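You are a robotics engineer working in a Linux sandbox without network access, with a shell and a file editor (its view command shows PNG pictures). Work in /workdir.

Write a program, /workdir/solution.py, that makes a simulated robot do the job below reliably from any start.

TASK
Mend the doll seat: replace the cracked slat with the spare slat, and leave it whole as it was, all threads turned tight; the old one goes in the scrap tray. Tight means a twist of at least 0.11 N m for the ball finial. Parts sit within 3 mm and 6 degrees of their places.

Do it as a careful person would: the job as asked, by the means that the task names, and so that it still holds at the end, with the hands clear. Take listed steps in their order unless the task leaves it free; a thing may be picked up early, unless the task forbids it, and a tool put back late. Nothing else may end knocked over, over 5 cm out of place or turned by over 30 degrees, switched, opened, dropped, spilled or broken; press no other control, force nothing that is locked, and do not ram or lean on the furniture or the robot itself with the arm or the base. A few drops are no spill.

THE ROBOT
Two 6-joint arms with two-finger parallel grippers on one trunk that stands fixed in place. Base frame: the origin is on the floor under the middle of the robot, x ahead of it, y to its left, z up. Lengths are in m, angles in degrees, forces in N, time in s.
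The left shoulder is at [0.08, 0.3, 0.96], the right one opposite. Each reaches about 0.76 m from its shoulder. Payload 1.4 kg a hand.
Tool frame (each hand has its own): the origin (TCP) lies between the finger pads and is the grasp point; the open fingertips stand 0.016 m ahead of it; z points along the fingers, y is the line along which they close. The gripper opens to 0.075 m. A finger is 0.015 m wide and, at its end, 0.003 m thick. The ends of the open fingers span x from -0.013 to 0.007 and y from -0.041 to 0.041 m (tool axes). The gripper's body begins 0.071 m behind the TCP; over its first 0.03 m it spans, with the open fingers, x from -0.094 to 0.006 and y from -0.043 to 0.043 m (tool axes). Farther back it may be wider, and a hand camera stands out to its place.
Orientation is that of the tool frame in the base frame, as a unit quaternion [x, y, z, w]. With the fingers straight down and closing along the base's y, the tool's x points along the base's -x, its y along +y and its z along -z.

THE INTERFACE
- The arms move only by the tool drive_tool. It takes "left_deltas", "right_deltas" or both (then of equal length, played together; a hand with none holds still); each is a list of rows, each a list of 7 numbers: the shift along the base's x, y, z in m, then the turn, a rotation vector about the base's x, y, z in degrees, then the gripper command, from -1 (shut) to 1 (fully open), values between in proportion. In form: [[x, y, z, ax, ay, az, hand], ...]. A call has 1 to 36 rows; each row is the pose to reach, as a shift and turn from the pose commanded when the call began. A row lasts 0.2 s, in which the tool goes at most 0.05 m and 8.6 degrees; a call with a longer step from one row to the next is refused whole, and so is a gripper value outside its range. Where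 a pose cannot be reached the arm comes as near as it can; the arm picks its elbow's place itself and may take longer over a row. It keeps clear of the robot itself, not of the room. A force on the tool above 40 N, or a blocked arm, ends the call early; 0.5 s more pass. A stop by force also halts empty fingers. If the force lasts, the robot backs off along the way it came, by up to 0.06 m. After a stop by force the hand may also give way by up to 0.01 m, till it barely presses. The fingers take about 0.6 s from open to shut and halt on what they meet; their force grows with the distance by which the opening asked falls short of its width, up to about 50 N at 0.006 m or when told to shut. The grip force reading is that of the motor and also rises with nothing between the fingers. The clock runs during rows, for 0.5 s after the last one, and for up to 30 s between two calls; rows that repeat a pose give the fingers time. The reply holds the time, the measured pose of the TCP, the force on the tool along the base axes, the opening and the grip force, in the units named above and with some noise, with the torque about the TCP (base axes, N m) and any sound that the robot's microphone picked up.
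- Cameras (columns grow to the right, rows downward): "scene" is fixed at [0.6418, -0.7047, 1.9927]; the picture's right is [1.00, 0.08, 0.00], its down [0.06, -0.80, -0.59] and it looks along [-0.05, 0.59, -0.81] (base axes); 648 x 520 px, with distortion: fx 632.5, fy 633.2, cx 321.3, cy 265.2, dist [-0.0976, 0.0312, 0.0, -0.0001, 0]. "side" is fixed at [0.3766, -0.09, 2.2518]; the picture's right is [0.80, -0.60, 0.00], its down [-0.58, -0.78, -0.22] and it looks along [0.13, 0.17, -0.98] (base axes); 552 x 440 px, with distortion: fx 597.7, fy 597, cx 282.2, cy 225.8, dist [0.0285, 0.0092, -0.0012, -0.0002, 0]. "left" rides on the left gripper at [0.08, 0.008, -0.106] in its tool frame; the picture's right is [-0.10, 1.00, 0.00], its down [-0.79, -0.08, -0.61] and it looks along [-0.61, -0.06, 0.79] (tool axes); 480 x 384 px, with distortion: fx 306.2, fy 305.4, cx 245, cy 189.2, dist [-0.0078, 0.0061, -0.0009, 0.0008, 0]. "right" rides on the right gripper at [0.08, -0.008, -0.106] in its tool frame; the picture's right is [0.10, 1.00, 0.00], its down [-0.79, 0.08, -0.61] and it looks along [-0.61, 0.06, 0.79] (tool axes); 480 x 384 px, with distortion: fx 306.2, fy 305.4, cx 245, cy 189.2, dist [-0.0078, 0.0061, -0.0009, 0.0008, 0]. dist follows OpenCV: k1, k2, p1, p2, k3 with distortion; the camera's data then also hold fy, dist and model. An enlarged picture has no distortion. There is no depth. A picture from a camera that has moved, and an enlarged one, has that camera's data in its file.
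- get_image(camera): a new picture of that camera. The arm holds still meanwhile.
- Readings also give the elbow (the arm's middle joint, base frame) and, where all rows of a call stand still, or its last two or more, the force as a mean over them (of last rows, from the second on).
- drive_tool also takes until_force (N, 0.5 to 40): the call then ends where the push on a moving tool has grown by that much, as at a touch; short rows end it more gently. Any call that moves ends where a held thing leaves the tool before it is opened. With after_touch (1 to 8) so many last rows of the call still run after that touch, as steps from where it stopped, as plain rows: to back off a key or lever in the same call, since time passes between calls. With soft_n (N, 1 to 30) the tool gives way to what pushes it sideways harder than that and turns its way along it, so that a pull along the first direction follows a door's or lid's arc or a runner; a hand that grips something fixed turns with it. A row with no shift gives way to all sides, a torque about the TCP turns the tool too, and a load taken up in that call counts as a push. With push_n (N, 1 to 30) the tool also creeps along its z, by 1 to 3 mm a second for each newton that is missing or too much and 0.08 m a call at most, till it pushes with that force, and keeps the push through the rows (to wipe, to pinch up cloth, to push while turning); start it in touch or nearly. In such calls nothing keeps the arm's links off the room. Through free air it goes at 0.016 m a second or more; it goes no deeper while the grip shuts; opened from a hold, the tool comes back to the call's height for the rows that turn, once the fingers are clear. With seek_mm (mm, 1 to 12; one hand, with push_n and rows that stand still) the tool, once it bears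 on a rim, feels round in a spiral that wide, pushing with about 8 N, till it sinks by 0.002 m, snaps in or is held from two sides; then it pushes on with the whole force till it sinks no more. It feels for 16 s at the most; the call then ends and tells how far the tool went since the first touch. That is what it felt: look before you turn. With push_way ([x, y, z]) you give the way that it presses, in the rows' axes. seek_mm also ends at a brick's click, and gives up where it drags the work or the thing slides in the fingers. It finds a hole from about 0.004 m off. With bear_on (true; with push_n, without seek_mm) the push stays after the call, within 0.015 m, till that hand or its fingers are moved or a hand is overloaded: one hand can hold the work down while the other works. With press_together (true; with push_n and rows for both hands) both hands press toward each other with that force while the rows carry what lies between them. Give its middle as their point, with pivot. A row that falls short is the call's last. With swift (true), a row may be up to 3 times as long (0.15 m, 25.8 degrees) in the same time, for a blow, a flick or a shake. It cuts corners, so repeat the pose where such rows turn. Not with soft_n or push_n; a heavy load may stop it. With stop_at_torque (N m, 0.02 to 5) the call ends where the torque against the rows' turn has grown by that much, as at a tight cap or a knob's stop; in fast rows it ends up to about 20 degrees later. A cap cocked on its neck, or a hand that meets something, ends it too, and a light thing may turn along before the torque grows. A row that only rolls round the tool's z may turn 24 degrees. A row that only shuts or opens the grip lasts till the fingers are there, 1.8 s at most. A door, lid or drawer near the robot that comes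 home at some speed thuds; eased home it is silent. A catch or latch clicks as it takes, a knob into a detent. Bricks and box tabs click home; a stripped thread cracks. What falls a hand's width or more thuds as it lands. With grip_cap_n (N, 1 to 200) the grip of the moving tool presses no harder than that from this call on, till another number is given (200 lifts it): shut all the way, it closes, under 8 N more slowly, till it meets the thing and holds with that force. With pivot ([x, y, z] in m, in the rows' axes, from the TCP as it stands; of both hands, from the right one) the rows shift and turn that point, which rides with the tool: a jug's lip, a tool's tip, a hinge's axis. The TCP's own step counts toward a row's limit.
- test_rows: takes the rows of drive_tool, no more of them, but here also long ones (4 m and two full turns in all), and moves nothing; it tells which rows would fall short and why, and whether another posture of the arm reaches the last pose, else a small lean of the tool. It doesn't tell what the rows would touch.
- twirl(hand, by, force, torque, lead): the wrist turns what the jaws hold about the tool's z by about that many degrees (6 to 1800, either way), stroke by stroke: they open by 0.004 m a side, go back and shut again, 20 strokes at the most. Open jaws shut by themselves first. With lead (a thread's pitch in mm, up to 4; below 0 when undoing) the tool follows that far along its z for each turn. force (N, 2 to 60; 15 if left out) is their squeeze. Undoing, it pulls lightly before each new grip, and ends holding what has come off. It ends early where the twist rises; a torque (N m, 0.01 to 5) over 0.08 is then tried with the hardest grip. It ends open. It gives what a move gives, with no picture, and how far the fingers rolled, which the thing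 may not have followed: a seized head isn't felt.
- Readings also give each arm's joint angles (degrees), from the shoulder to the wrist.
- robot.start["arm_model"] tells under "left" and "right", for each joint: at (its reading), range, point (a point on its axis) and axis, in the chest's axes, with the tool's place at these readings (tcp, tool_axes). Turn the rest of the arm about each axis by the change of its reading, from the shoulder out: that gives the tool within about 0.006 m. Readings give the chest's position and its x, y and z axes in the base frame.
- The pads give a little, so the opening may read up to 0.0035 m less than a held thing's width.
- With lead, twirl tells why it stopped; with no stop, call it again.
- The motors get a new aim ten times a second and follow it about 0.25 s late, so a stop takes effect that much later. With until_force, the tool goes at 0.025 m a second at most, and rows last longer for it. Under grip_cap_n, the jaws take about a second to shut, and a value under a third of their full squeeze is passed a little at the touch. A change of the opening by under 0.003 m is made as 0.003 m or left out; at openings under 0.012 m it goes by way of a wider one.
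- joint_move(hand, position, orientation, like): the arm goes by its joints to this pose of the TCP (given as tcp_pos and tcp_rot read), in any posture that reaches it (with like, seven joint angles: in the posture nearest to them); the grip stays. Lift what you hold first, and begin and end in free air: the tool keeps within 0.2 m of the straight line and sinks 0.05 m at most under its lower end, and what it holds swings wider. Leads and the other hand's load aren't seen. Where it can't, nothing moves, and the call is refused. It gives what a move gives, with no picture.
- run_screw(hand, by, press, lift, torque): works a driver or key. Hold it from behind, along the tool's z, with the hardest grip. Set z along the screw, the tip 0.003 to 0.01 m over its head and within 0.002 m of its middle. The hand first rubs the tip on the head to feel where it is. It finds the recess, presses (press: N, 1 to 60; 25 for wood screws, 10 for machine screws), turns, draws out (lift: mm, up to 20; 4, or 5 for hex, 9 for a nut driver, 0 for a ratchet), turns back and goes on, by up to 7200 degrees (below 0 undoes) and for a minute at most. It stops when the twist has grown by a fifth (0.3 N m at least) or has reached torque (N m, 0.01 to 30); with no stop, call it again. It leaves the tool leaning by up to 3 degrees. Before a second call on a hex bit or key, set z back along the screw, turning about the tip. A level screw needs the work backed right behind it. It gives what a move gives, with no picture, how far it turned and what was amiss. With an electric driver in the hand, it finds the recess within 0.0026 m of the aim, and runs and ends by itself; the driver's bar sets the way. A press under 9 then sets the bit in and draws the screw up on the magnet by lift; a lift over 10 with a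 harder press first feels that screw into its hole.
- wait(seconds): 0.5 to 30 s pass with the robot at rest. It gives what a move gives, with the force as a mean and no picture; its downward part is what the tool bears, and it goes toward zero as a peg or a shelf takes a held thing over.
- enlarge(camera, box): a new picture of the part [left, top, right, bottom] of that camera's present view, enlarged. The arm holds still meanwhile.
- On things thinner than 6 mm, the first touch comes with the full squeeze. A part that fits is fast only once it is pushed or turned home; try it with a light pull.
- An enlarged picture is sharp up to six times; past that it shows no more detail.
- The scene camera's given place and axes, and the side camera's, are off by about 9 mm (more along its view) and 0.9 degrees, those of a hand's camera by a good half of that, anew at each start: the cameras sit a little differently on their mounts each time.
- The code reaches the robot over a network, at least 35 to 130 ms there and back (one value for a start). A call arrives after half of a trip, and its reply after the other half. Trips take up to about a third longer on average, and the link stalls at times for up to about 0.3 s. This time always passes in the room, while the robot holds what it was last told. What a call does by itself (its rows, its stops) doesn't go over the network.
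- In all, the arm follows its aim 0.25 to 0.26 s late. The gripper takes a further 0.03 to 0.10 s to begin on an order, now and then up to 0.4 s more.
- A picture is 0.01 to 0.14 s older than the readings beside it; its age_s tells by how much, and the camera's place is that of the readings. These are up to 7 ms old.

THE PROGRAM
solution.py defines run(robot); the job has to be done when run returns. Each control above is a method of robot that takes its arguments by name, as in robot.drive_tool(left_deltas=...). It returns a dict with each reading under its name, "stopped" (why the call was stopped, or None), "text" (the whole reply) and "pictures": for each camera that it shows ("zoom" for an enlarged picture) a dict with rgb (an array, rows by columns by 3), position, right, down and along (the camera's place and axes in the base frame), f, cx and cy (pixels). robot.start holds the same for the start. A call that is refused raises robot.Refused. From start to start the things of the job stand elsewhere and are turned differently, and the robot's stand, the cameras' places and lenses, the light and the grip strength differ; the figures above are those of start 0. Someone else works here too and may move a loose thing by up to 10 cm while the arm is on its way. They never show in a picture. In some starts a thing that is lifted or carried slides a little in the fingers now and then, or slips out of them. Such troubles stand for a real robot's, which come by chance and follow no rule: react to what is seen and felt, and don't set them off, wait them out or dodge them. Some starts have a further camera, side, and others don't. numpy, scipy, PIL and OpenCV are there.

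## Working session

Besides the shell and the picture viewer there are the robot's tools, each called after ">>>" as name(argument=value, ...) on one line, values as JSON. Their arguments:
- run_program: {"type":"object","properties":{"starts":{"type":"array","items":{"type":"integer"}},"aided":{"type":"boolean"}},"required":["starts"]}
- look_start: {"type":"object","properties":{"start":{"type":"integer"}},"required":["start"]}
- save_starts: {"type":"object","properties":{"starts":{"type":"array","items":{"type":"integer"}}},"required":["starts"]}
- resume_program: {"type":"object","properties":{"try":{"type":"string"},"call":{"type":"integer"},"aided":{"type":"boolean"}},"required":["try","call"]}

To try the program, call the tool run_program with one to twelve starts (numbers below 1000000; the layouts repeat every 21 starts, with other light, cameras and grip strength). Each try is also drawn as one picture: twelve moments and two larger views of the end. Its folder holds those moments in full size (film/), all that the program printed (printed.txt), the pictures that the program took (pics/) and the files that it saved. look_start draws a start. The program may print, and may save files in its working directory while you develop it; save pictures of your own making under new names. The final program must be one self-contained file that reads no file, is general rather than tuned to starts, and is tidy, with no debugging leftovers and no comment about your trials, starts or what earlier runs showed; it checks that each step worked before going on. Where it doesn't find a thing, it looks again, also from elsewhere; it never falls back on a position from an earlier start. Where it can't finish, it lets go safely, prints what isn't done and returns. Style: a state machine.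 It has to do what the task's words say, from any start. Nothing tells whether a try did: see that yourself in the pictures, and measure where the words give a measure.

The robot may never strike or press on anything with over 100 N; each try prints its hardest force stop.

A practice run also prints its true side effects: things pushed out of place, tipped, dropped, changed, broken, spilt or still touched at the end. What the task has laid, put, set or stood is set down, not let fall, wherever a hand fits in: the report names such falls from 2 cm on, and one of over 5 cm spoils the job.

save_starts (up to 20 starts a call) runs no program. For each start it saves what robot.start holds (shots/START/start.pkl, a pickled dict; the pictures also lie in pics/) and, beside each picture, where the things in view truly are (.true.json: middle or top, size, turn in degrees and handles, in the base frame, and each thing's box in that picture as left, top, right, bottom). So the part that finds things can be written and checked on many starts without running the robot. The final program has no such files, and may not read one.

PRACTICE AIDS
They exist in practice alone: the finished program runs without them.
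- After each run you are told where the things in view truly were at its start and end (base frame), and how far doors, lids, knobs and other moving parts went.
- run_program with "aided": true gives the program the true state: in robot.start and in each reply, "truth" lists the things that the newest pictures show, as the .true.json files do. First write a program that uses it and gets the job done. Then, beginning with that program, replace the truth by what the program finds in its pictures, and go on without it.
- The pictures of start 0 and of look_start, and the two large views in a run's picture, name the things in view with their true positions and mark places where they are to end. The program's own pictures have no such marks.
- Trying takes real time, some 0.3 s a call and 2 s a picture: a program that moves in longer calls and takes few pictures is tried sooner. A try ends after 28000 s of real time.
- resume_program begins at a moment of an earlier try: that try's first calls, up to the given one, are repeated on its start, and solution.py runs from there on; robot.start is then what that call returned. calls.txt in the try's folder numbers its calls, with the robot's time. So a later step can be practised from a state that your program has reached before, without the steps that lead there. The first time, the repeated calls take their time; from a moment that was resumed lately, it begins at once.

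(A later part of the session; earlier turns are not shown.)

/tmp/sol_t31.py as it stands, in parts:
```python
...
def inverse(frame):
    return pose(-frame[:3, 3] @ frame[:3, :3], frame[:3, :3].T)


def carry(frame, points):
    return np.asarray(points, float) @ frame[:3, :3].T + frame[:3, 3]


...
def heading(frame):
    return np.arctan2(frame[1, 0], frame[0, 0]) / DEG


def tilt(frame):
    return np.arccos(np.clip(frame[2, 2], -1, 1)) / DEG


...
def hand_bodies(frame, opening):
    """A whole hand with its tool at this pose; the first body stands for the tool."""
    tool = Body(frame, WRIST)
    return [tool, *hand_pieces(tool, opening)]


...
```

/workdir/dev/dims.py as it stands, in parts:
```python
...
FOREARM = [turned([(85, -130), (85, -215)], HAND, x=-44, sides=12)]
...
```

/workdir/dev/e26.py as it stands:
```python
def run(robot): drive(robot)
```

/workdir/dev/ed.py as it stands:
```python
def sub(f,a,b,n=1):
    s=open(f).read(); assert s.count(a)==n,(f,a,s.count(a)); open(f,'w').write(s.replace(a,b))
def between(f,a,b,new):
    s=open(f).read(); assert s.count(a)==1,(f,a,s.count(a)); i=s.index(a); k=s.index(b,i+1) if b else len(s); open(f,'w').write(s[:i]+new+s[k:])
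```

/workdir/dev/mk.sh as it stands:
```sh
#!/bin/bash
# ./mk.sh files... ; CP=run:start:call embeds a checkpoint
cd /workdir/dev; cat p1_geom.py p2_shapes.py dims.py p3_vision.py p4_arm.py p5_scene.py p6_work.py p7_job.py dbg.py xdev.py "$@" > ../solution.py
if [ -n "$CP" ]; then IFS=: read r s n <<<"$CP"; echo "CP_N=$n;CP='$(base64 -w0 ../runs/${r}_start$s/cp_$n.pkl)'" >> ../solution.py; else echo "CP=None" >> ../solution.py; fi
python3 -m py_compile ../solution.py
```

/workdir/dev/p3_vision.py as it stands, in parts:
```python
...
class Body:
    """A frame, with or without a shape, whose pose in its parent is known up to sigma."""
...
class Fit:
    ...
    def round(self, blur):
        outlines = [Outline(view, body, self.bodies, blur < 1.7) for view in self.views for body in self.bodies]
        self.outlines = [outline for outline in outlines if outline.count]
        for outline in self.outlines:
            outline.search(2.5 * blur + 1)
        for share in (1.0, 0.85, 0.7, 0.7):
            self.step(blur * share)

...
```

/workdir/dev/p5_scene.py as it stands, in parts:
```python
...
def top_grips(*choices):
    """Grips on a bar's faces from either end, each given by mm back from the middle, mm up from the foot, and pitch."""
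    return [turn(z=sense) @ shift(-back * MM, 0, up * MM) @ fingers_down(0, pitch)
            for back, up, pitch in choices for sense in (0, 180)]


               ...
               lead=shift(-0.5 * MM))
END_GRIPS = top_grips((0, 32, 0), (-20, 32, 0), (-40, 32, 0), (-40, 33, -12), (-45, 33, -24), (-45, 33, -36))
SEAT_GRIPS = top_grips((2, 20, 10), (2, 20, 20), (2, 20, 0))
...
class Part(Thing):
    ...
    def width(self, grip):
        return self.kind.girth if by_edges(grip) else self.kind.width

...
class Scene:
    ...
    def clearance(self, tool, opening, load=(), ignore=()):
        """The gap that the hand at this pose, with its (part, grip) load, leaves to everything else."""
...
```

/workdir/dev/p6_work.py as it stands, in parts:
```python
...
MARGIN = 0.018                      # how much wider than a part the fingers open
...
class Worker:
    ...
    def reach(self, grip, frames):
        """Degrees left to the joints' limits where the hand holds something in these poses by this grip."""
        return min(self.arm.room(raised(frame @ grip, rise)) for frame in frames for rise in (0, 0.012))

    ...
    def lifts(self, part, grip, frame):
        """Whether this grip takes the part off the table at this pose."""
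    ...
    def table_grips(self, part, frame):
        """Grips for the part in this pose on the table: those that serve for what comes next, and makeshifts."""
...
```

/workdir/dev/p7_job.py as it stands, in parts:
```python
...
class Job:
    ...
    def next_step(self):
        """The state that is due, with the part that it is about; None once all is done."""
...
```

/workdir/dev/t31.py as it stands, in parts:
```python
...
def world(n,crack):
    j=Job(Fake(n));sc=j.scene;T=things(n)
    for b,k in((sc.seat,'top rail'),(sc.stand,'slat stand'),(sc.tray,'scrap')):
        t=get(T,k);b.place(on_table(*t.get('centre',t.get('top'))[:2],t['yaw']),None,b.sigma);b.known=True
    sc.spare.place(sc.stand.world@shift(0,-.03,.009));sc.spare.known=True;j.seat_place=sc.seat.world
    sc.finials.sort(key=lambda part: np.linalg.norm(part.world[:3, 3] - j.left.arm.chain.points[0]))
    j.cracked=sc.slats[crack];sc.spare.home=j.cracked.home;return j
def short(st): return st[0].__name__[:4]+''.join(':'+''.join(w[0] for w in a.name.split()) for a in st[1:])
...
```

```bash
cd /workdir/dev; cat p7_job.py dbg.py xdev.py
```

```text
# ---------------------------------------------------------------- the job

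# Where the hands look from: bearing and distance from the shoulder, height, heading of the camera.
LEFT_VIEWS = [(40, 0.34, 0.98, 0), (45, 0.33, 1.02, -95), (20, 0.28, 1.03, -55), (-20, 0.27, 1.03, 0),
              (-15, 0.30, 1.02, 95), (20, 0.36, 1.02, 110)]
MORE_LEFT_VIEWS = [(55, 0.40, 1.03, 40), (30, 0.50, 1.05, -70), (5, 0.42, 1.05, 10), (-20, 0.50, 1.05, 80),
                   (-35, 0.38, 1.03, -20), (-30, 0.33, 1.0, -130)]
RIGHT_VIEWS = [(30, 0.42, 1.0, 10), (20, 0.36, 1.0, 0), (35, 0.42, 1.0, 30), (15, 0.38, 1.0, 50)]
MORE_RIGHT_VIEWS = [(5, 0.42, 1.05, -10), (40, 0.48, 1.05, 70), (45, 0.48, 1.05, -20)]
LEFT_REST, RIGHT_REST = (40, 0.34, 1.0, 0), (0, 0.3, 1.0, 0)
MOST_FAILURES, MOST_VISITS = 4, 12


def pick(options, choice):
    """One of the first few options, another for each new attempt; None if there are none."""
    options = list(islice(options, choice + 1))
    return options[choice % len(options)] if options else None


class Job:
    """The state machine: what is known of the parts decides which state comes next."""

    def __init__(self, robot):
        self.link = Link(robot)
        self.scene = Scene([Arm(self.link, side) for side in ("left", "right")])
        self.left, self.right = (Worker(arm, self.scene, rest) for arm, rest in zip(self.scene.arms, (LEFT_REST, RIGHT_REST)))
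        self.cracked = self.seat_place = None
        self.upset = self.inspected = False
        self.failures, self.visits, self.attempt = Counter(), Counter(), 0

    def run(self):
        while (step := self.next_step()) and self.failures[step] < MOST_FAILURES and self.visits[step] < MOST_VISITS:
            if stop_here(self, step): return  # dev
            self.perform(step)
        if step:
            self.give_up()
        left_over = self.left_over()
        print("Not done: " + "; ".join(left_over) if left_over else "Done: the seat is mended.")

    def perform(self, step):
        """Go through one state; trouble in it leads to recover, and then to another attempt."""
        state, *arguments = step
        self.attempt = self.failures[step]
        self.visits[step] += 1
        try:
            state(*arguments)
            del self.failures[step]
        except (Trouble, np.linalg.LinAlgError) as trouble:
            print(f"{state.__name__}: {trouble}")
            log("TROUBLE", NOW[0], state.__name__, repr(trouble)[:150], [f.name for f in traceback.extract_tb(trouble.__traceback__)][1:])  # dev
            self.failures[step] += 1
            self.upset = True
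            if isinstance(trouble, Missing) and trouble.thing.status != HELD:
                self.scene.lose(trouble.thing)

    def next_step(self):
        """The state that is due, with the part that it is about; None once all is done."""
        scene = self.scene
        if self.upset:
            return self.recover,
        if scene.lost:
            return self.search, scene.lost[0]
        if self.cracked is None:
            return self.find_crack,
        for worker in (self.left, self.right):
            if worker.load:
                return self.state_for_load(worker), worker.load
        if scene.work_place is None:
            return self.draw_near,
        if self.cracked.status != SCRAPPED:
            for part in [*self.in_the_way(), self.cracked]:
                if part.status == SEATED:
                    return self.remove, part
            return self.fetch, self.cracked
        for part in [scene.spare, *self.in_the_way()[::-1]]:
            if part.status == PARKED:
                return self.fetch, part
            if part.kind is FINIALS and not part.tight:
                return self.tighten, part
            if part.kind is not FINIALS and not part.at_home and scene.finials[-1].status != SEATED:
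                return self.remove, part
        if self.displaced():
            return self.put_back,
        return None if self.inspected else (self.inspect,)

    def state_for_load(self, worker):
        """What is to be done with the part in this hand."""
        part = worker.load
        if worker is self.right:
            return self.scrap if part is self.cracked else self.hand_over
        if part.kind is not FINIALS and by_edges(part.grip):
            return self.hand_over if part.grip[2, 1] > 0 else self.park
        if part is self.cracked:
            return self.hand_over
        return self.fit if self.cracked.status == SCRAPPED and worker.home_for(part) is not None else self.park

    def in_the_way(self):
        """The parts that must come off before the cracked slat, in that order."""
        scene = self.scene
        return [*scene.finials, scene.rail, *scene.slats[:scene.slats.index(self.cracked):-1]]

    def displaced(self):
        """Whether the seat stands well off the place where it was found."""
        miss = gap(self.scene.seat.world @ shift(*SEAT_MIDDLE), self.seat_place @ shift(*SEAT_MIDDLE))
        return np.linalg.norm(miss[:2]) > 0.028 or abs(miss[5]) > 16 * DEG

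    def left_over(self):
        """What is not done, in words."""
        if self.cracked is None:
            return ["the cracked slat has not been found, so the seat is as it was"]
        parts = [part for part in self.scene.parts if part is not self.cracked]
        return (["the cracked slat is not in the scrap tray"] * (self.cracked.status != SCRAPPED)
                + [f"the {part.name} is not in its place" for part in parts if not part.at_home]
                + [f"the {part.name} is not tight" for part in parts if not part.tight]
                + ["the seat is not back where it stood"] * bool(self.displaced()))

    # ---- states

    def search(self, _):
        """Look over the table with both hands for whatever has no known place; from more sides on a new attempt."""
        scene, first = self.scene, self.seat_place is None
        more = self.attempt > 0 or not first
        left = self.left.tour(LEFT_VIEWS + MORE_LEFT_VIEWS * more)
        self.left.rest()
        right = self.right.tour(RIGHT_VIEWS + MORE_RIGHT_VIEWS * (self.attempt > 0))
        self.right.rest()
        dumpshots(self, left + right)  # dev
        for shots in (left, right):
            if first and not shots[0].arm.calibrated:
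                shots[0].arm.calibrate(shots)
        seat_was, seat_lost = scene.seat.world, not scene.seat.known
        for thing, shots in ((scene.stand, left), (scene.seat, left), (scene.tray, right)):
            if not thing.known and not scene.find(thing, shots if first and not more else left + right):
                raise Missing(thing)
        if scene.stand.world[:2, 1] @ (scene.stand.world[:2, 3] - self.left.arm.chain.points[0][:2]) < 0:
            scene.stand.place(scene.stand.local @ turn(z=180), sigma=scene.stand.sigma)
        if first:
            for blur in (20.0, 10.0):
                scene.adjust(left + right, blur)
            scene.finials.sort(key=lambda part: np.linalg.norm(part.world[:3, 3] - self.left.arm.chain.points[0]))
            self.seat_place = scene.seat.world
        elif seat_lost and np.linalg.norm(gap(seat_was, scene.seat.world)[:3]) > 0.02:
            self.seat_place, scene.work_place = scene.seat.world, None
        for part in scene.lost:
            if not scene.find_part(part, left + right):
                raise Missing(part)

    def find_crack(self):
        """See which slat has a line across its face."""
        scene = self.scene
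        view = self.left.face_seat(self.attempt).views[-1]
        scores = [blemish(view, slat) for slat in scene.slats]
        note("crack", np.array(scores))  # dev
        if max(scores) < (3 - 0.4 * self.attempt) * sorted(scores)[-2]:
            raise Trouble("no slat is plainly cracked")
        self.cracked = scene.slats[int(np.argmax(scores))]
        self.cracked.name, scene.spare.home = "cracked slat", self.cracked.home

    def draw_near(self):
        """Bring the seat within easy reach."""
        scene = self.scene
        place = self.left.work_place()
        if scene.rail.at_home and not np.allclose(place, scene.seat.world):
            self.left.slide_seat(place)
        scene.work_place = scene.seat.world

    def remove(self, part):
        """Take a part off the seat."""
        if part.kind is FINIALS:
            self.left.unscrew(part)
        else:
            grip = pick(self.left.seat_grips(part, part.home), self.attempt)
            if grip is None:
                raise Trouble(f"the {part.name} is out of reach")
            self.left.take(part, grip)
        self.left.draw_out(part)

    def park(self, part):
        """Set the part in the left hand aside."""
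        place = pick(self.left.free_places(part), 3 * self.attempt)
        if place is None:
            raise Trouble(f"there is no room for the {part.name}")
        note("place", mmdeg(gap(np.eye(4), inverse(self.scene.stand.world) @ place)))  # dev
        self.left.set_down(part, place)

    def fetch(self, part):
        """Pick a part up from the table, by a grip that serves for the next step if there is one."""
        left, right, frame = self.left, self.right, part.world
        good, makeshift = left.table_grips(part, frame)
        options = [*product([left], good), *product([left], makeshift)]
        if part.kind is not FINIALS and not upright(frame):
            options = [*product([right], good + makeshift * (part is self.cracked)), *options]
        elif part is self.cracked:
            options = [*product([right], part.kind.grips), *options]
        option = pick((option for option in options if option[0].lifts(part, option[1], frame)), self.attempt)
        if option is None:
            raise Trouble(f"the {part.name} is out of reach")
        worker, grip = option
        note("fetch by", worker.arm.side, mmdeg(gap(fingers_down(), grip)))  # dev
        if worker is right:
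            left.rest()
        worker.take(part, grip)
        worker.lift()

    def fit(self, part):
        """Put the part in the left hand into the seat."""
        home = self.left.home_for(part)
        self.left.enter(part, home)
        if part.kind is FINIALS:
            self.left.start_thread(part)
        else:
            self.left.slide_home(part, home)

    def tighten(self, finial):
        self.left.screw(finial)

    def hand_over(self, part):
        """Pass a slat or the rail, held flat between the shoulders, to the other hand."""
        giver, taker = (self.left, self.right) if self.left.load else (self.right, self.left)
        giver.focus = part
        giver.fly(self.meeting(part, giver, taker)[0] @ part.grip)
        giver.measure(part)
        taker.take_over(part, self.meeting(part, giver, taker)[1])
        giver.withdraw()
        taker.measure(part)

    def meeting(self, part, giver, taker):
        """A pose of the part, over the table if that can be, and a grip on it for the hand that takes it."""
        grips = part.kind.under if taker is self.right else taker.table_grips(part, np.eye(4))[0] + part.kind.grips
        hand = hand_bodies(part.grip, part.width(part.grip) + 2 * MARGIN)
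        grips = [grip for grip in grips if clearance(hand_bodies(grip, part.width(grip) + 2 * MARGIN), hand) > 6 * MM]
        between = (self.scene.seat.world[:2, 3] + self.scene.tray.world[:2, 3]) / 2
        spots = [share * between + (1 - share) * np.array([0.4, 0]) for share in (0.7, 0.35, 0)]
        rolls = (-90,) if not by_edges(part.grip) else (-125, -110) if giver is self.left else (-55, -70)
        frames = [shift(*spot, 1.1) @ turn(z=yaw) @ turn(x=roll) @ turn(z=sense)
                  for spot in spots for roll in rolls for yaw in (0, 15, -15) for sense in (0, 180)]

        def ease(option):
            frame, grip = option
            return min(EASY, giver.arm.room(frame @ part.grip), taker.arm.room(frame @ grip),
                       taker.arm.room(frame @ grip @ shift(z=-0.08)))

        options = [(frame, grip) for grip in grips for frame in frames]
        best = next((option for option in options if ease(option) >= EASY), None) or max(options, key=ease, default=None)
        if best is None or ease(best) < 3:
            raise Trouble(f"the hands find no way to pass the {part.name}")
        return best

    def scrap(self, slat):
        """Set the cracked slat down in the tray."""
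        self.right.lay_in_tray(slat)
        self.right.rest()

    def put_back(self):
        """Slide the seat back to where it was found."""
        self.left.slide_seat(self.seat_place)

    def inspect(self):
        """See that every part is down in its place, and take the hands clear."""
        parts = self.scene.group(self.scene.seat)[1:]
        for part in parts:
            part.place(part.home, part.parent, spread(1, 1, 3, 1, 1, 1))
        self.left.face_seat(self.attempt)
        note("inspect", [(part.name, mmdeg(gap(part.home, part.local))[2]) for part in parts])  # dev
        self.left.rest()
        self.inspected = True

    def recover(self):
        """After trouble: see what the hands still hold, and get them clear of the seat and of each other."""
        scene = self.scene
        for worker in (self.left, self.right):
            if worker.load:
                worker.arm.close(worker.load.kind.squeeze)
                if worker.has_slipped():
                    scene.lose(worker.load)
            if not worker.load:
                worker.withdraw()
        part = self.left.load
        if part and scene.engaged(part):
            self.left.focus = scene.seat
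            if self.attempt < 2:
                self.left.measure(part)
                self.left.draw_out(part)
            else:
                self.left.let_go(part, partial(scene.put_home, height=scene.on_seat(part)[2, 3]))
        self.upset = False

    def give_up(self):
        """Set down whatever the hands hold and take them clear."""
        for worker, state in ((self.left, self.park), (self.right, self.scrap)):
            self.perform((self.recover,))
            for last_resort in (state, worker.lower_and_open):
                if worker.load:
                    self.perform((last_resort, worker.load))
        self.perform((self.recover,))


def run(robot):
    Job(robot).run()
def draw(fit,view,scale=2,maps=False):
    im=view.rgb
    if maps: im=np.dstack([view.maps[RED]+view.maps[WOOD],view.maps[GREEN]+view.maps[WOOD]*.6,view.maps[IVORY]*.6])*255
    im=cv2.resize(im.clip(0,255).astype(np.uint8)[...,::-1],None,fx=scale,fy=scale,interpolation=cv2.INTER_CUBIC)
    for o in (fit.outlines if fit else []):
        if o.view is not view: continue
        P=(view.project(carry(o.body.world,o.points))+.5)*scale-.5;m,s=o.pull(1.0)
        for p,k,b in zip(P,s,o.border):
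            cv2.circle(im,tuple((p*8).round().astype(int)),8,((0,255,0) if b else (255,255,0)) if k>.5 else (0,0,255),-1,cv2.LINE_AA,3)
    if view.screens:
        g=np.stack(np.meshgrid(np.arange(0,view.size[0],3),np.arange(0,view.size[1],3)),-1)
        m=(view.cast([],g.reshape(-1,2))[1]==HAND).reshape(g.shape[:2]).astype(np.uint8)
        for c in cv2.findContours(m,cv2.RETR_LIST,cv2.CHAIN_APPROX_NONE)[0]: cv2.polylines(im,[(c*3*scale).astype(np.int32)],True,(255,0,255),1)
    return im
import pickle,io,base64,time,traceback
np.set_printoptions(precision=2,suppress=True,linewidth=200)
def mmdeg(e): return np.r_[e[:3]*1e3,e[3:]/DEG].round(2)
NOW=[0];SHOT=[0];DRAW=[True];PROF={}
def log(*a):
    with open('log.txt','a') as f: print(*a,file=f)
def note(*a): log(f'{NOW[0]:.0f}',*a)
def show(fit,scene,arm):
    SHOT[0]+=1;n=arm.link.robot.n
    if DRAW[0]:
        ims=[cv2.resize(draw(fit,v,1),(480,384)) for v in fit.views];cv2.imwrite(f'f{n:04d}.jpg',np.hstack(ims))
    names=[('seat',scene.seat),('stand',scene.stand),('tray',scene.tray)]+[(p.name.replace(' ','')[:6],p) for p in scene.parts]
    S=[(k,*fit.support(b)) for k,b in names]
    log(f'      look#{n}',(arm.error/DEG).round(1),'seat',(scene.seat.world[:2,3]*1e3).round(),round(heading(scene.seat.world)),' '.join(f'{k}:{a}/{b}' for k,a,b in S if b))
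def rep(tag,a): log(tag,NOW[0],a.side,(a.tool[:3,3]*1e3).round(1),'F',a.reading('force'),'M',a.reading('moment'),'op',a.opening,a.reading('grasp_force'))
def keep(name,arm,box=None):
    p=arm.link.picture(arm.side,box)
    pickle.dump(dict(pic=dict(p),tool=arm.tool,mount=arm.mount,opening=arm.opening,neutral=arm.neutral,read={k:v for k,v in arm.link.readings.items() if k not in('pictures','text')}),open(name+'.pkl','wb'))
    cv2.imwrite(name+'.png',p['rgb'][...,::-1])
def szoom(link,name,P,half=54,cam='scene'):
    p=link.robot.get_image(camera=cam)['pictures'][cam]
    L=carry(inverse(camera_pose(p)),P);u,v=L[:2]/L[2]*p['f']+[p['cx'],p['cy']];h,w=p['rgb'].shape[:2];hv=half*h/w
    u=np.clip(u,half,w-half);v=np.clip(v,hv,h-hv);z=link.picture(cam,[u-half,v-hv,u+half,v+hv]);cv2.imwrite(name+'.png',z['rgb'][...,::-1])
def _names(): return {id(v):k for k,v in globals().items() if isinstance(v,type) and v.__module__==Body.__module__ or k in('FRAME','STAND','TRAY','SLATS','RAILS','FINIALS')}
class Wrap:
    def __init__(s,r,n=0): s.r=r;s.n=n;s.start=r.start;s.Refused=r.Refused;s.truth=[];s.seen=[]
    def __getattr__(s,k):
        def f(**a):
            s.n+=1;t=time.time();drop=k=='drive_tool' and inject(a);r=getattr(s.r,k)(**a)
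            if drop: r=dict(r,stopped='the held thing left the tool (injected)')
            e=PROF.setdefault(k,[0,0]);e[0]+=1;e[1]=round(e[1]+time.time()-t,1)
            NOW[0]=r.get('time_s',NOW[0])
            if k=='get_image': s.truth=r.get('truth',[]);s.seen+=[t for t in s.truth if 'centre' in t]
            for key in r:
                if key not in KEYS and r[key] is not None and not key.startswith(('left_','right_')) and not any(w in key for w in('joints allow','taken','every row','times;')): log('   REPLY',s.n,key,str(r[key])[:200])
            return r
        return f
KEYS={'time_s','pictures','text','truth','chest position','chest axes'}
def checkpoint(job,tag=''):
    N=_names();rb=job.link.robot
    class P(pickle.Pickler):
        def persistent_id(s,o): return 'robot' if o is rb else N.get(id(o))
    job.link.readings={k:v for k,v in job.link.readings.items() if k!='pictures'}
    with open(f'cp_{rb.n}.pkl','wb') as f: P(f).dump(job)
    log(f'## cp {rb.n} {tag} t={job.link.readings["time_s"]}')
def restore(robot):
    rb=Wrap(robot,CP_N)
    class U(pickle.Unpickler):
        def persistent_load(s,k): return rb if k=='robot' else globals()[k]
    return U(io.BytesIO(base64.b64decode(CP))).load()
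def tr(link,*names):
    near=np.array(link.readings['left_tcp_pos'])
    r=[(t['name'][:7],*(np.array(t['centre'])*1e3).round().astype(int).tolist(),t['yaw'],t['tilt']) for t in link.robot.truth if any(n in t['name'] for n in names) and 'centre' in t and 'stand' not in t['name'] and ('slat' not in names or np.linalg.norm(t['centre']-near)<.06 or 'frame' in t['name'])]
    if r: log('      truth',*r)


JOB=[None];STEP=['',0];DROPS=[];UNTIL=None
def inject(a):
    j=JOB[0]
    if not j or not DROPS: return False
    for w in (j.left,j.right):
        rows=a.get(w.arm.side+'_deltas')
        if rows and w.load and len(rows)>=4 and np.linalg.norm(rows[-1][:3])>.01 and rows[0][6]<-.99:
            STEP[1]+=1
            for d in DROPS:
                if d[0] in STEP[0] and d[1]==STEP[1]:
                    DROPS.remove(d);k=min(max(1,int(len(rows)*d[2])),28);op=2*(w.arm.opening+.012)/.075-1
                    a[w.arm.side+'_deltas']=rows[:k]+[rows[k-1][:6]+[op]]*4+[rows[k-1][:6]+[-1.0]]*3
                    log('DROP',d,w.load.name,(w.arm.tool[:3,3]*1e3).round(),(np.array(rows[k-1][:3])*1e3).round());return True
    return False
def dumpshots(job,shots):
    rb=job.link.robot;T={}
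    for t in rb.seen: T[(t['name'],*np.round(np.array(t['centre'])*200))]=t
    checkpoint(job,'shots')
    pickle.dump(([(s.arm.side,s.angles,s.opening,dict(s.picture)) for s in shots],list(T.values())),open(f'shots_{rb.n}.pkl','wb'))
    if job.seat_place is not None: log('      truth',*[(t['name'][:7],*(np.array(t['centre'])*1e3).round().astype(int).tolist(),t['yaw'],t['tilt']) for t in T.values() if t['centre'][2]<.8 and t['tilt']>5])
def stop_here(job,step):
    tag=step[0].__name__+' '+' '.join(getattr(a,'name','') for a in step[1:])
    if UNTIL and UNTIL in tag: return True
    JOB[0]=job;STEP[:]=tag,0;job.link.robot.seen=[];checkpoint(job,tag)
def drive(robot,until=None,job=None):
    global UNTIL
    UNTIL=until or UNTIL
    j=job or (restore(robot) if CP else Job(Wrap(robot)))
    try: j.run()
    except Exception as e:
        log('EXC',traceback.format_exc()[-1500:]);print('EXC',repr(e)[:200])
        return None
    checkpoint(j,'end');log(PROF);return j
```

```bash
cd /workdir/dev; ./mk.sh e26.py; cp ../solution.py /tmp/sol_t31.py; (python3 t31.py plain > /tmp/plain.txt 2>&1 &) ; timeout 550 python3 t31.py 0 40 > /tmp/drops.txt 2>&1; cat /tmp/plain.txt /tmp/drops.txt
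```

```text
0 True 29 None 6 
1 True 29 None 6 
2 True 27 None 6 
3 True 27 None 5 
4 True 29 None 5 
5 True 29 None 4 
6 True 27 None 5 
7 True 29 None 6 
8 True 29 None 4 
9 True 29 None 6 
10 True 29 None 6 
11 True 27 None 5 
12 True 27 None 6 
13 True 29 None 6 
14 True 27 None 5 
15 True 27 None 5 
16 True 29 None 6 
17 True 30 None 5 
18 False 15 the spare slat is out of reach 3 ['hand:ls', 'scra:ls', 'fetc:ss']
19 True 29 None 6 
20 True 27 None 5 
0 False ('top rail', array([0.47, 0.41]), np.float64(0.42), 24) fetc:tr hand:tr the hands find no way to pass the top rail
1 False ('lowest slat', array([0.43, 0.21]), np.float64(0.38), 17) fetc:ls the lowest slat is out of reach
2 True ('left finial', array([0.44, 0.32]), np.float64(0.38), 40) fetc:lf park:lf fetc:lf park:lf fetc:lf fit:lf 
3 False ('top rail', array([0.51, 0.25]), np.float64(0.46), 10) fetc:tr park:tr fetc:tr hand:tr the hands find no way to pass the top rail
4 False ('middle slat', array([0.49, 0.34]), np.float64(0.43), 49) fetc:ms hand:ms the hands find no way to pass the middle slat
5 False ('middle slat', array([0.38, 0.23]), np.float64(0.33), 12) fetc:ms the middle slat is out of reach
6 False ('lowest slat', array([0.46, 0.41]), np.float64(0.42), 4) fetc:ls park:ls fetc:ls hand:ls the hands find no way to pass the lowest slat
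7 True ('left finial', array([0.46, 0.26]), np.float64(0.4), 74) fetc:lf park:lf fetc:lf park:lf fetc:lf fit:lf 
8 False ('middle slat', array([0.43, 0.29]), np.float64(0.37), 14) fetc:ms hand:ms the hands find no way to pass the middle slat
9 True ('lowest slat', array([0.45, 0.19]), np.float64(0.4), 12) fetc:ls hand:ls scra:ls fetc:ss park:ss fetc:ss 
10 False ('top slat', array([0.39, 0.2 ]), np.float64(0.35), 13) fetc:ts the top slat is out of reach
11 False ('left finial', array([0.51, 0.31]), np.float64(0.45), 56) remo:tr park:tr remo:ts park:ts remo:ms park:ms the left finial is out of reach
12 False ('middle slat', array([0.56, 0.21]), np.float64(0.51), 20) fetc:ms the middle slat is out of reach
13 False ('top rail', array([0.57, 0.17]), np.float64(0.53), 42) fetc:tr the top rail is out of reach
14 True ('left finial', array([0.48, 0.32]), np.float64(0.42), 21) remo:tr park:tr remo:ts park:ts remo:ms park:ms 
15 True ('right finial', array([0.49, 0.44]), np.float64(0.45), 85) fetc:rf park:rf fetc:rf fit:rf insp 
16 False ('spare slat', array([0.48, 0.39]), np.float64(0.42), 9) fetc:ss hand:ss the hands find no way to pass the spare slat
17 False ('middle slat', array([0.6 , 0.36]), np.float64(0.55), 41) fetc:ms the middle slat is out of reach
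18 False None remo:rf park:rf remo:lf park:lf remo:tr park:tr the spare slat is out of reach
19 True ('spare slat', array([0.59, 0.49]), np.float64(0.56), 9) fetc:ss hand:ss hand:ss fit:ss fetc:ms fit:ms 
20 True ('left finial', array([0.57, 0.35]), np.float64(0.51), 54) fetc:lf park:lf fetc:lf fit:lf fetc:rf fit:rf 
21 False ('top slat', array([0.39, 0.53]), np.float64(0.4), 19) remo:ms park:ms remo:ls hand:ls scra:ls fetc:ss the hands find no way to pass the top slat
22 False ('top slat', array([0.54, 0.18]), np.float64(0.49), 15) fetc:ts the top slat is out of reach
23 False ('right finial', array([0.55, 0.33]), np.float64(0.49), 64) remo:lf park:lf remo:tr park:tr remo:ts park:ts the right finial is out of reach
24 True ('middle slat', array([0.57, 0.23]), np.float64(0.51), 46) remo:ls hand:ls scra:ls fetc:ss fit:ss fetc:ms 
25 False ('spare slat', array([0.43, 0.28]), np.float64(0.37), 36) fetc:ss hand:ss the hands find no way to pass the spare slat
26 False ('top rail', array([0.47, 0.47]), np.float64(0.44), 100) fetc:tr hand:tr the hands find no way to pass the top rail
27 True ('right finial', array([0.51, 0.39]), np.float64(0.46), 48) remo:lf park:lf remo:tr park:tr remo:ts park:ts 
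28 False ('spare slat', array([0.41, 0.3 ]), np.float64(0.35), 9) fetc:ss hand:ss the hands find no way to pass the spare slat
29 False ('left finial', array([0.37, 0.28]), np.float64(0.31), 14) fetc:lf the left finial is out of reach
30 True ('left finial', array([0.34, 0.24]), np.float64(0.29), 25) remo:tr park:tr remo:ts park:ts remo:ms park:ms 
31 False ('spare slat', array([0.52, 0.12]), np.float64(0.49), 21) fetc:ss the spare slat is out of reach
32 True ('left finial', array([0.45, 0.36]), np.float64(0.39), 32) fetc:lf park:lf fetc:lf park:lf fetc:lf fit:lf 
33 True ('left finial', array([0.54, 0.31]), np.float64(0.48), 67) fetc:lf park:lf fetc:lf park:lf fetc:lf fit:lf 
34 True ('right finial', array([0.61, 0.22]), np.float64(0.56), 100) remo:lf park:lf remo:tr park:tr remo:ts park:ts 
35 True ('left finial', array([0.54, 0.36]), np.float64(0.49), 42) remo:tr park:tr remo:ts park:ts remo:ms park:ms 
36 False ('middle slat', array([0.49, 0.25]), np.float64(0.43), 8) remo:ls hand:ls scra:ls fetc:ss fit:ss fetc:ms the middle slat is out of reach
37 True ('left finial', array([0.28, 0.5 ]), np.float64(0.3), 8) remo:tr park:tr remo:ts park:ts remo:ms park:ms 
38 False ('top rail', array([0.45, 0.55]), np.float64(0.46), 32) remo:ts park:ts remo:ms park:ms remo:ls hand:ls the hands find no way to pass the top rail
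39 False None remo:rf park:rf remo:lf park:lf remo:tr park:tr the spare slat is out of reach
```

```bash
cd /workdir/dev; cat > t37.py <<'E'
import sys;sys.argv=['x','none']
exec(open('t31.py').read().split("if __name__")[0])
n=18
j=world(n,0);sc=j.scene
while (st:=j.next_step()):
    try: st[0](*st[1:])
    except Trouble as e: print(short(st),e);break
w=j.left;p=sc.spare
print('seat',sc.seat.world[:2,3],heading(sc.seat.world),'stand',sc.stand.world[:2,3],heading(sc.stand.world))
for q in sc.parts: print(q.name,q.status,(carry(inverse(sc.stand.world),q.world[:3,3])*1e3).round(),round(heading(inverse(sc.stand.world)@q.world)))
good,mk=w.table_grips(p,p.world)
for g in good+mk:
    tool=p.world@g
    pcs=hand_bodies(tool,p.width(g)+MARGIN)
    print((g[:3,3]*1e3).round(),round(heading(g)),round(180-tilt(g)),'reach',round(w.reach(g,[p.world])),'clear',round(1e3*sc.clearance(tool,p.width(g)+MARGIN,ignore=[p]),1),{t.name:round(1e3*clearance(pcs+[Body(tool,FOREARM)],[t])) for t in sc.things if t is not p and clearance(pcs+[Body(tool,FOREARM)],[t])<.004},w.lifts(p,g,p.world))
E
python3 t37.py
```

```text
fetc:ss the spare slat is out of reach
seat [0.37 0.14] 18.0 stand [0.222 0.305] -48.0
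lowest slat scrapped [375. -25. 380.] 48
middle slat parked [ 40. 160.   0.] 0
top slat parked [ 40. 200.   0.] 0
top rail parked [ 40. 245.   0.] 0
right finial parked [100. 290.   0.] 34
left finial parked [ 30. 290.   0.] 25
spare slat parked [  0. -30.   9.] 0
[-22.   0.  29.] 180 15 reach 4 clear -31.2 {'slat stand': 0} False
[-16.   0.  31.] 180 20 reach 2 clear -25.2 {'slat stand': 1} False
[-22.   0.  32.] 180 15 reach 4 clear -34.7 {'slat stand': 3} False
[-16.   0.  33.] 180 20 reach 2 clear -25.9 {'slat stand': 3} False
[22. -0. 29.] 0 15 reach -27 clear -7.4 {'slat stand': 0} False
[16. -0. 31.] 0 20 reach -29 clear -7.5 {'slat stand': 1} False
[22. -0. 32.] 0 15 reach -27 clear -7.6 {'slat stand': 3} False
[16. -0. 33.] 0 20 reach -29 clear -7.5 {'slat stand': 3} False
[ 0.  0. 32.] 180 0 reach 18 clear -31.3 {'slat stand': 4} False
[ 0.  0. 32.] 0 0 reach -5 clear -31.0 {'slat stand': 4} False
[20.  0. 32.] 180 0 reach 21 clear -17.9 {'slat stand': 4} False
[-20.   0.  32.] 0 0 reach 2 clear -31.0 {'slat stand': 4} False
[40.  0. 32.] 180 0 reach 26 clear -4.5 {'slat stand': 4} False
[-40.   0.  32.] 0 0 reach 0 clear -31.0 {'slat stand': 4} False
[40.  0. 33.] 180 12 reach 36 clear -9.0 {'seat': -9, 'slat stand': 4} False
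[-40.   0.  33.] 0 12 reach -1 clear -40.0 {'slat stand': 4} False
[45.  0. 33.] 180 24 reach 44 clear -41.5 {'seat': -41, 'slat stand': 3} False
[-45.   0.  33.] 0 24 reach 4 clear -39.3 {'slat stand': 3} False
[45.  0. 33.] 180 36 reach 33 clear -42.4 {'seat': -42} False
[-45.   0.  33.] 0 36 reach 10 clear -38.6 {} False
```

```bash
cd /workdir/dev; python3 - <<'E'
from ed import *
sub('p5_scene.py',"END_GRIPS = top_grips((0, 32, 0), (-20, 32, 0), (-40, 32, 0), (-40, 33, -12), (-45, 33, -24), (-45, 33, -36))",
"END_GRIPS = top_grips((0, 32, 0), (-20, 32, 0), (-40, 32, 0), (-40, 33, -6), (-46, 32, -3), (-40, 33, -12),\n                      (-45, 33, -24), (-45, 33, -36))")
E
./mk.sh e26.py; cp ../solution.py /tmp/sol_t31.py; python3 t37.py | head -30; ls /workdir; ls /workdir/runs | tail -12; grep -rl "leant" /workdir/runs/037* | head
```

```text
seat [0.37 0.14] 18.0 stand [0.222 0.305] -48.0
lowest slat scrapped [375. -25. 380.] 48
middle slat seated [222.  -0.  98.] 66
top slat seated [222.  -0. 132.] 66
top rail seated [222.  -0. 166.] 66
right finial seated [192. -66. 180.] 66
left finial seated [251.  65. 180.] 66
spare slat seated [222.  -0.  64.] 66
[ 0.  0. 32.] 180 0 reach 39 clear -22.9 {'seat': -21, 'top slat': -6, 'top rail': -23, 'right finial': -12, 'left finial': -22} False
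[ 0.  0. 32.] 0 0 reach -11 clear -22.9 {'seat': -21, 'top slat': -6, 'top rail': -23, 'right finial': -22, 'left finial': -12} False
[20.  0. 32.] 180 0 reach 37 clear -22.9 {'seat': -21, 'top slat': -6, 'top rail': -23, 'right finial': -17, 'left finial': -22} False
[-20.   0.  32.] 0 0 reach -8 clear -22.9 {'seat': -21, 'top slat': -6, 'top rail': -23, 'right finial': -22, 'left finial': -17} False
[40.  0. 32.] 180 0 reach 35 clear -21.6 {'seat': -21, 'top slat': -6, 'top rail': -20, 'right finial': -6, 'left finial': -22} False
[-40.   0.  32.] 0 0 reach -5 clear -21.6 {'seat': -21, 'top slat': -6, 'top rail': -20, 'right finial': -22, 'left finial': -6} False
[40.  0. 33.] 180 6 reach 28 clear -23.0 {'seat': -23, 'top slat': -7, 'top rail': -23, 'left finial': -23} False
[-40.   0.  33.] 0 6 reach -2 clear -23.0 {'seat': -23, 'top slat': -7, 'top rail': -23, 'right finial': -23} False
[46.  0. 32.] 180 3 reach 31 clear -22.4 {'seat': -22, 'top slat': -7, 'top rail': -22, 'left finial': -22} False
[-46.   0.  32.] 0 3 reach -3 clear -22.4 {'seat': -22, 'top slat': -7, 'top rail': -22, 'right finial': -22} False
[40.  0. 33.] 180 12 reach 21 clear -22.3 {'seat': -21, 'top slat': -9, 'top rail': -22, 'left finial': -22} False
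[-40.   0.  33.] 0 12 reach 0 clear -22.3 {'seat': -21, 'top slat': -9, 'top rail': -22, 'right finial': -22} False
[45.  0. 33.] 180 24 reach 4 clear -14.9 {'seat': -13, 'top slat': -3, 'top rail': -15, 'left finial': -7} False
[-45.   0.  33.] 0 24 reach 6 clear -14.9 {'seat': -13, 'top slat': -3, 'top rail': -15, 'right finial': -7} False
[45.  0. 33.] 180 36 reach -17 clear -4.7 {'seat': -5, 'top rail': 0, 'left finial': 2} False
[-45.   0.  33.] 0 36 reach 10 clear -8.7 {'seat': -5, 'top rail': 0, 'right finial': 2} False
__pycache__
dev
pics
runs
shots
solution.py
start0
v
035_start8
036_start0
036_start3
036_start8
037_start0
037_start11
037_start14
037_start17
037_start2
037_start4
037_start5
037_start8
/workdir/runs/037_start0/log.txt
/workdir/runs/037_start0/cp_168.pkl
/workdir/runs/037_start0/cp_163.pkl
```

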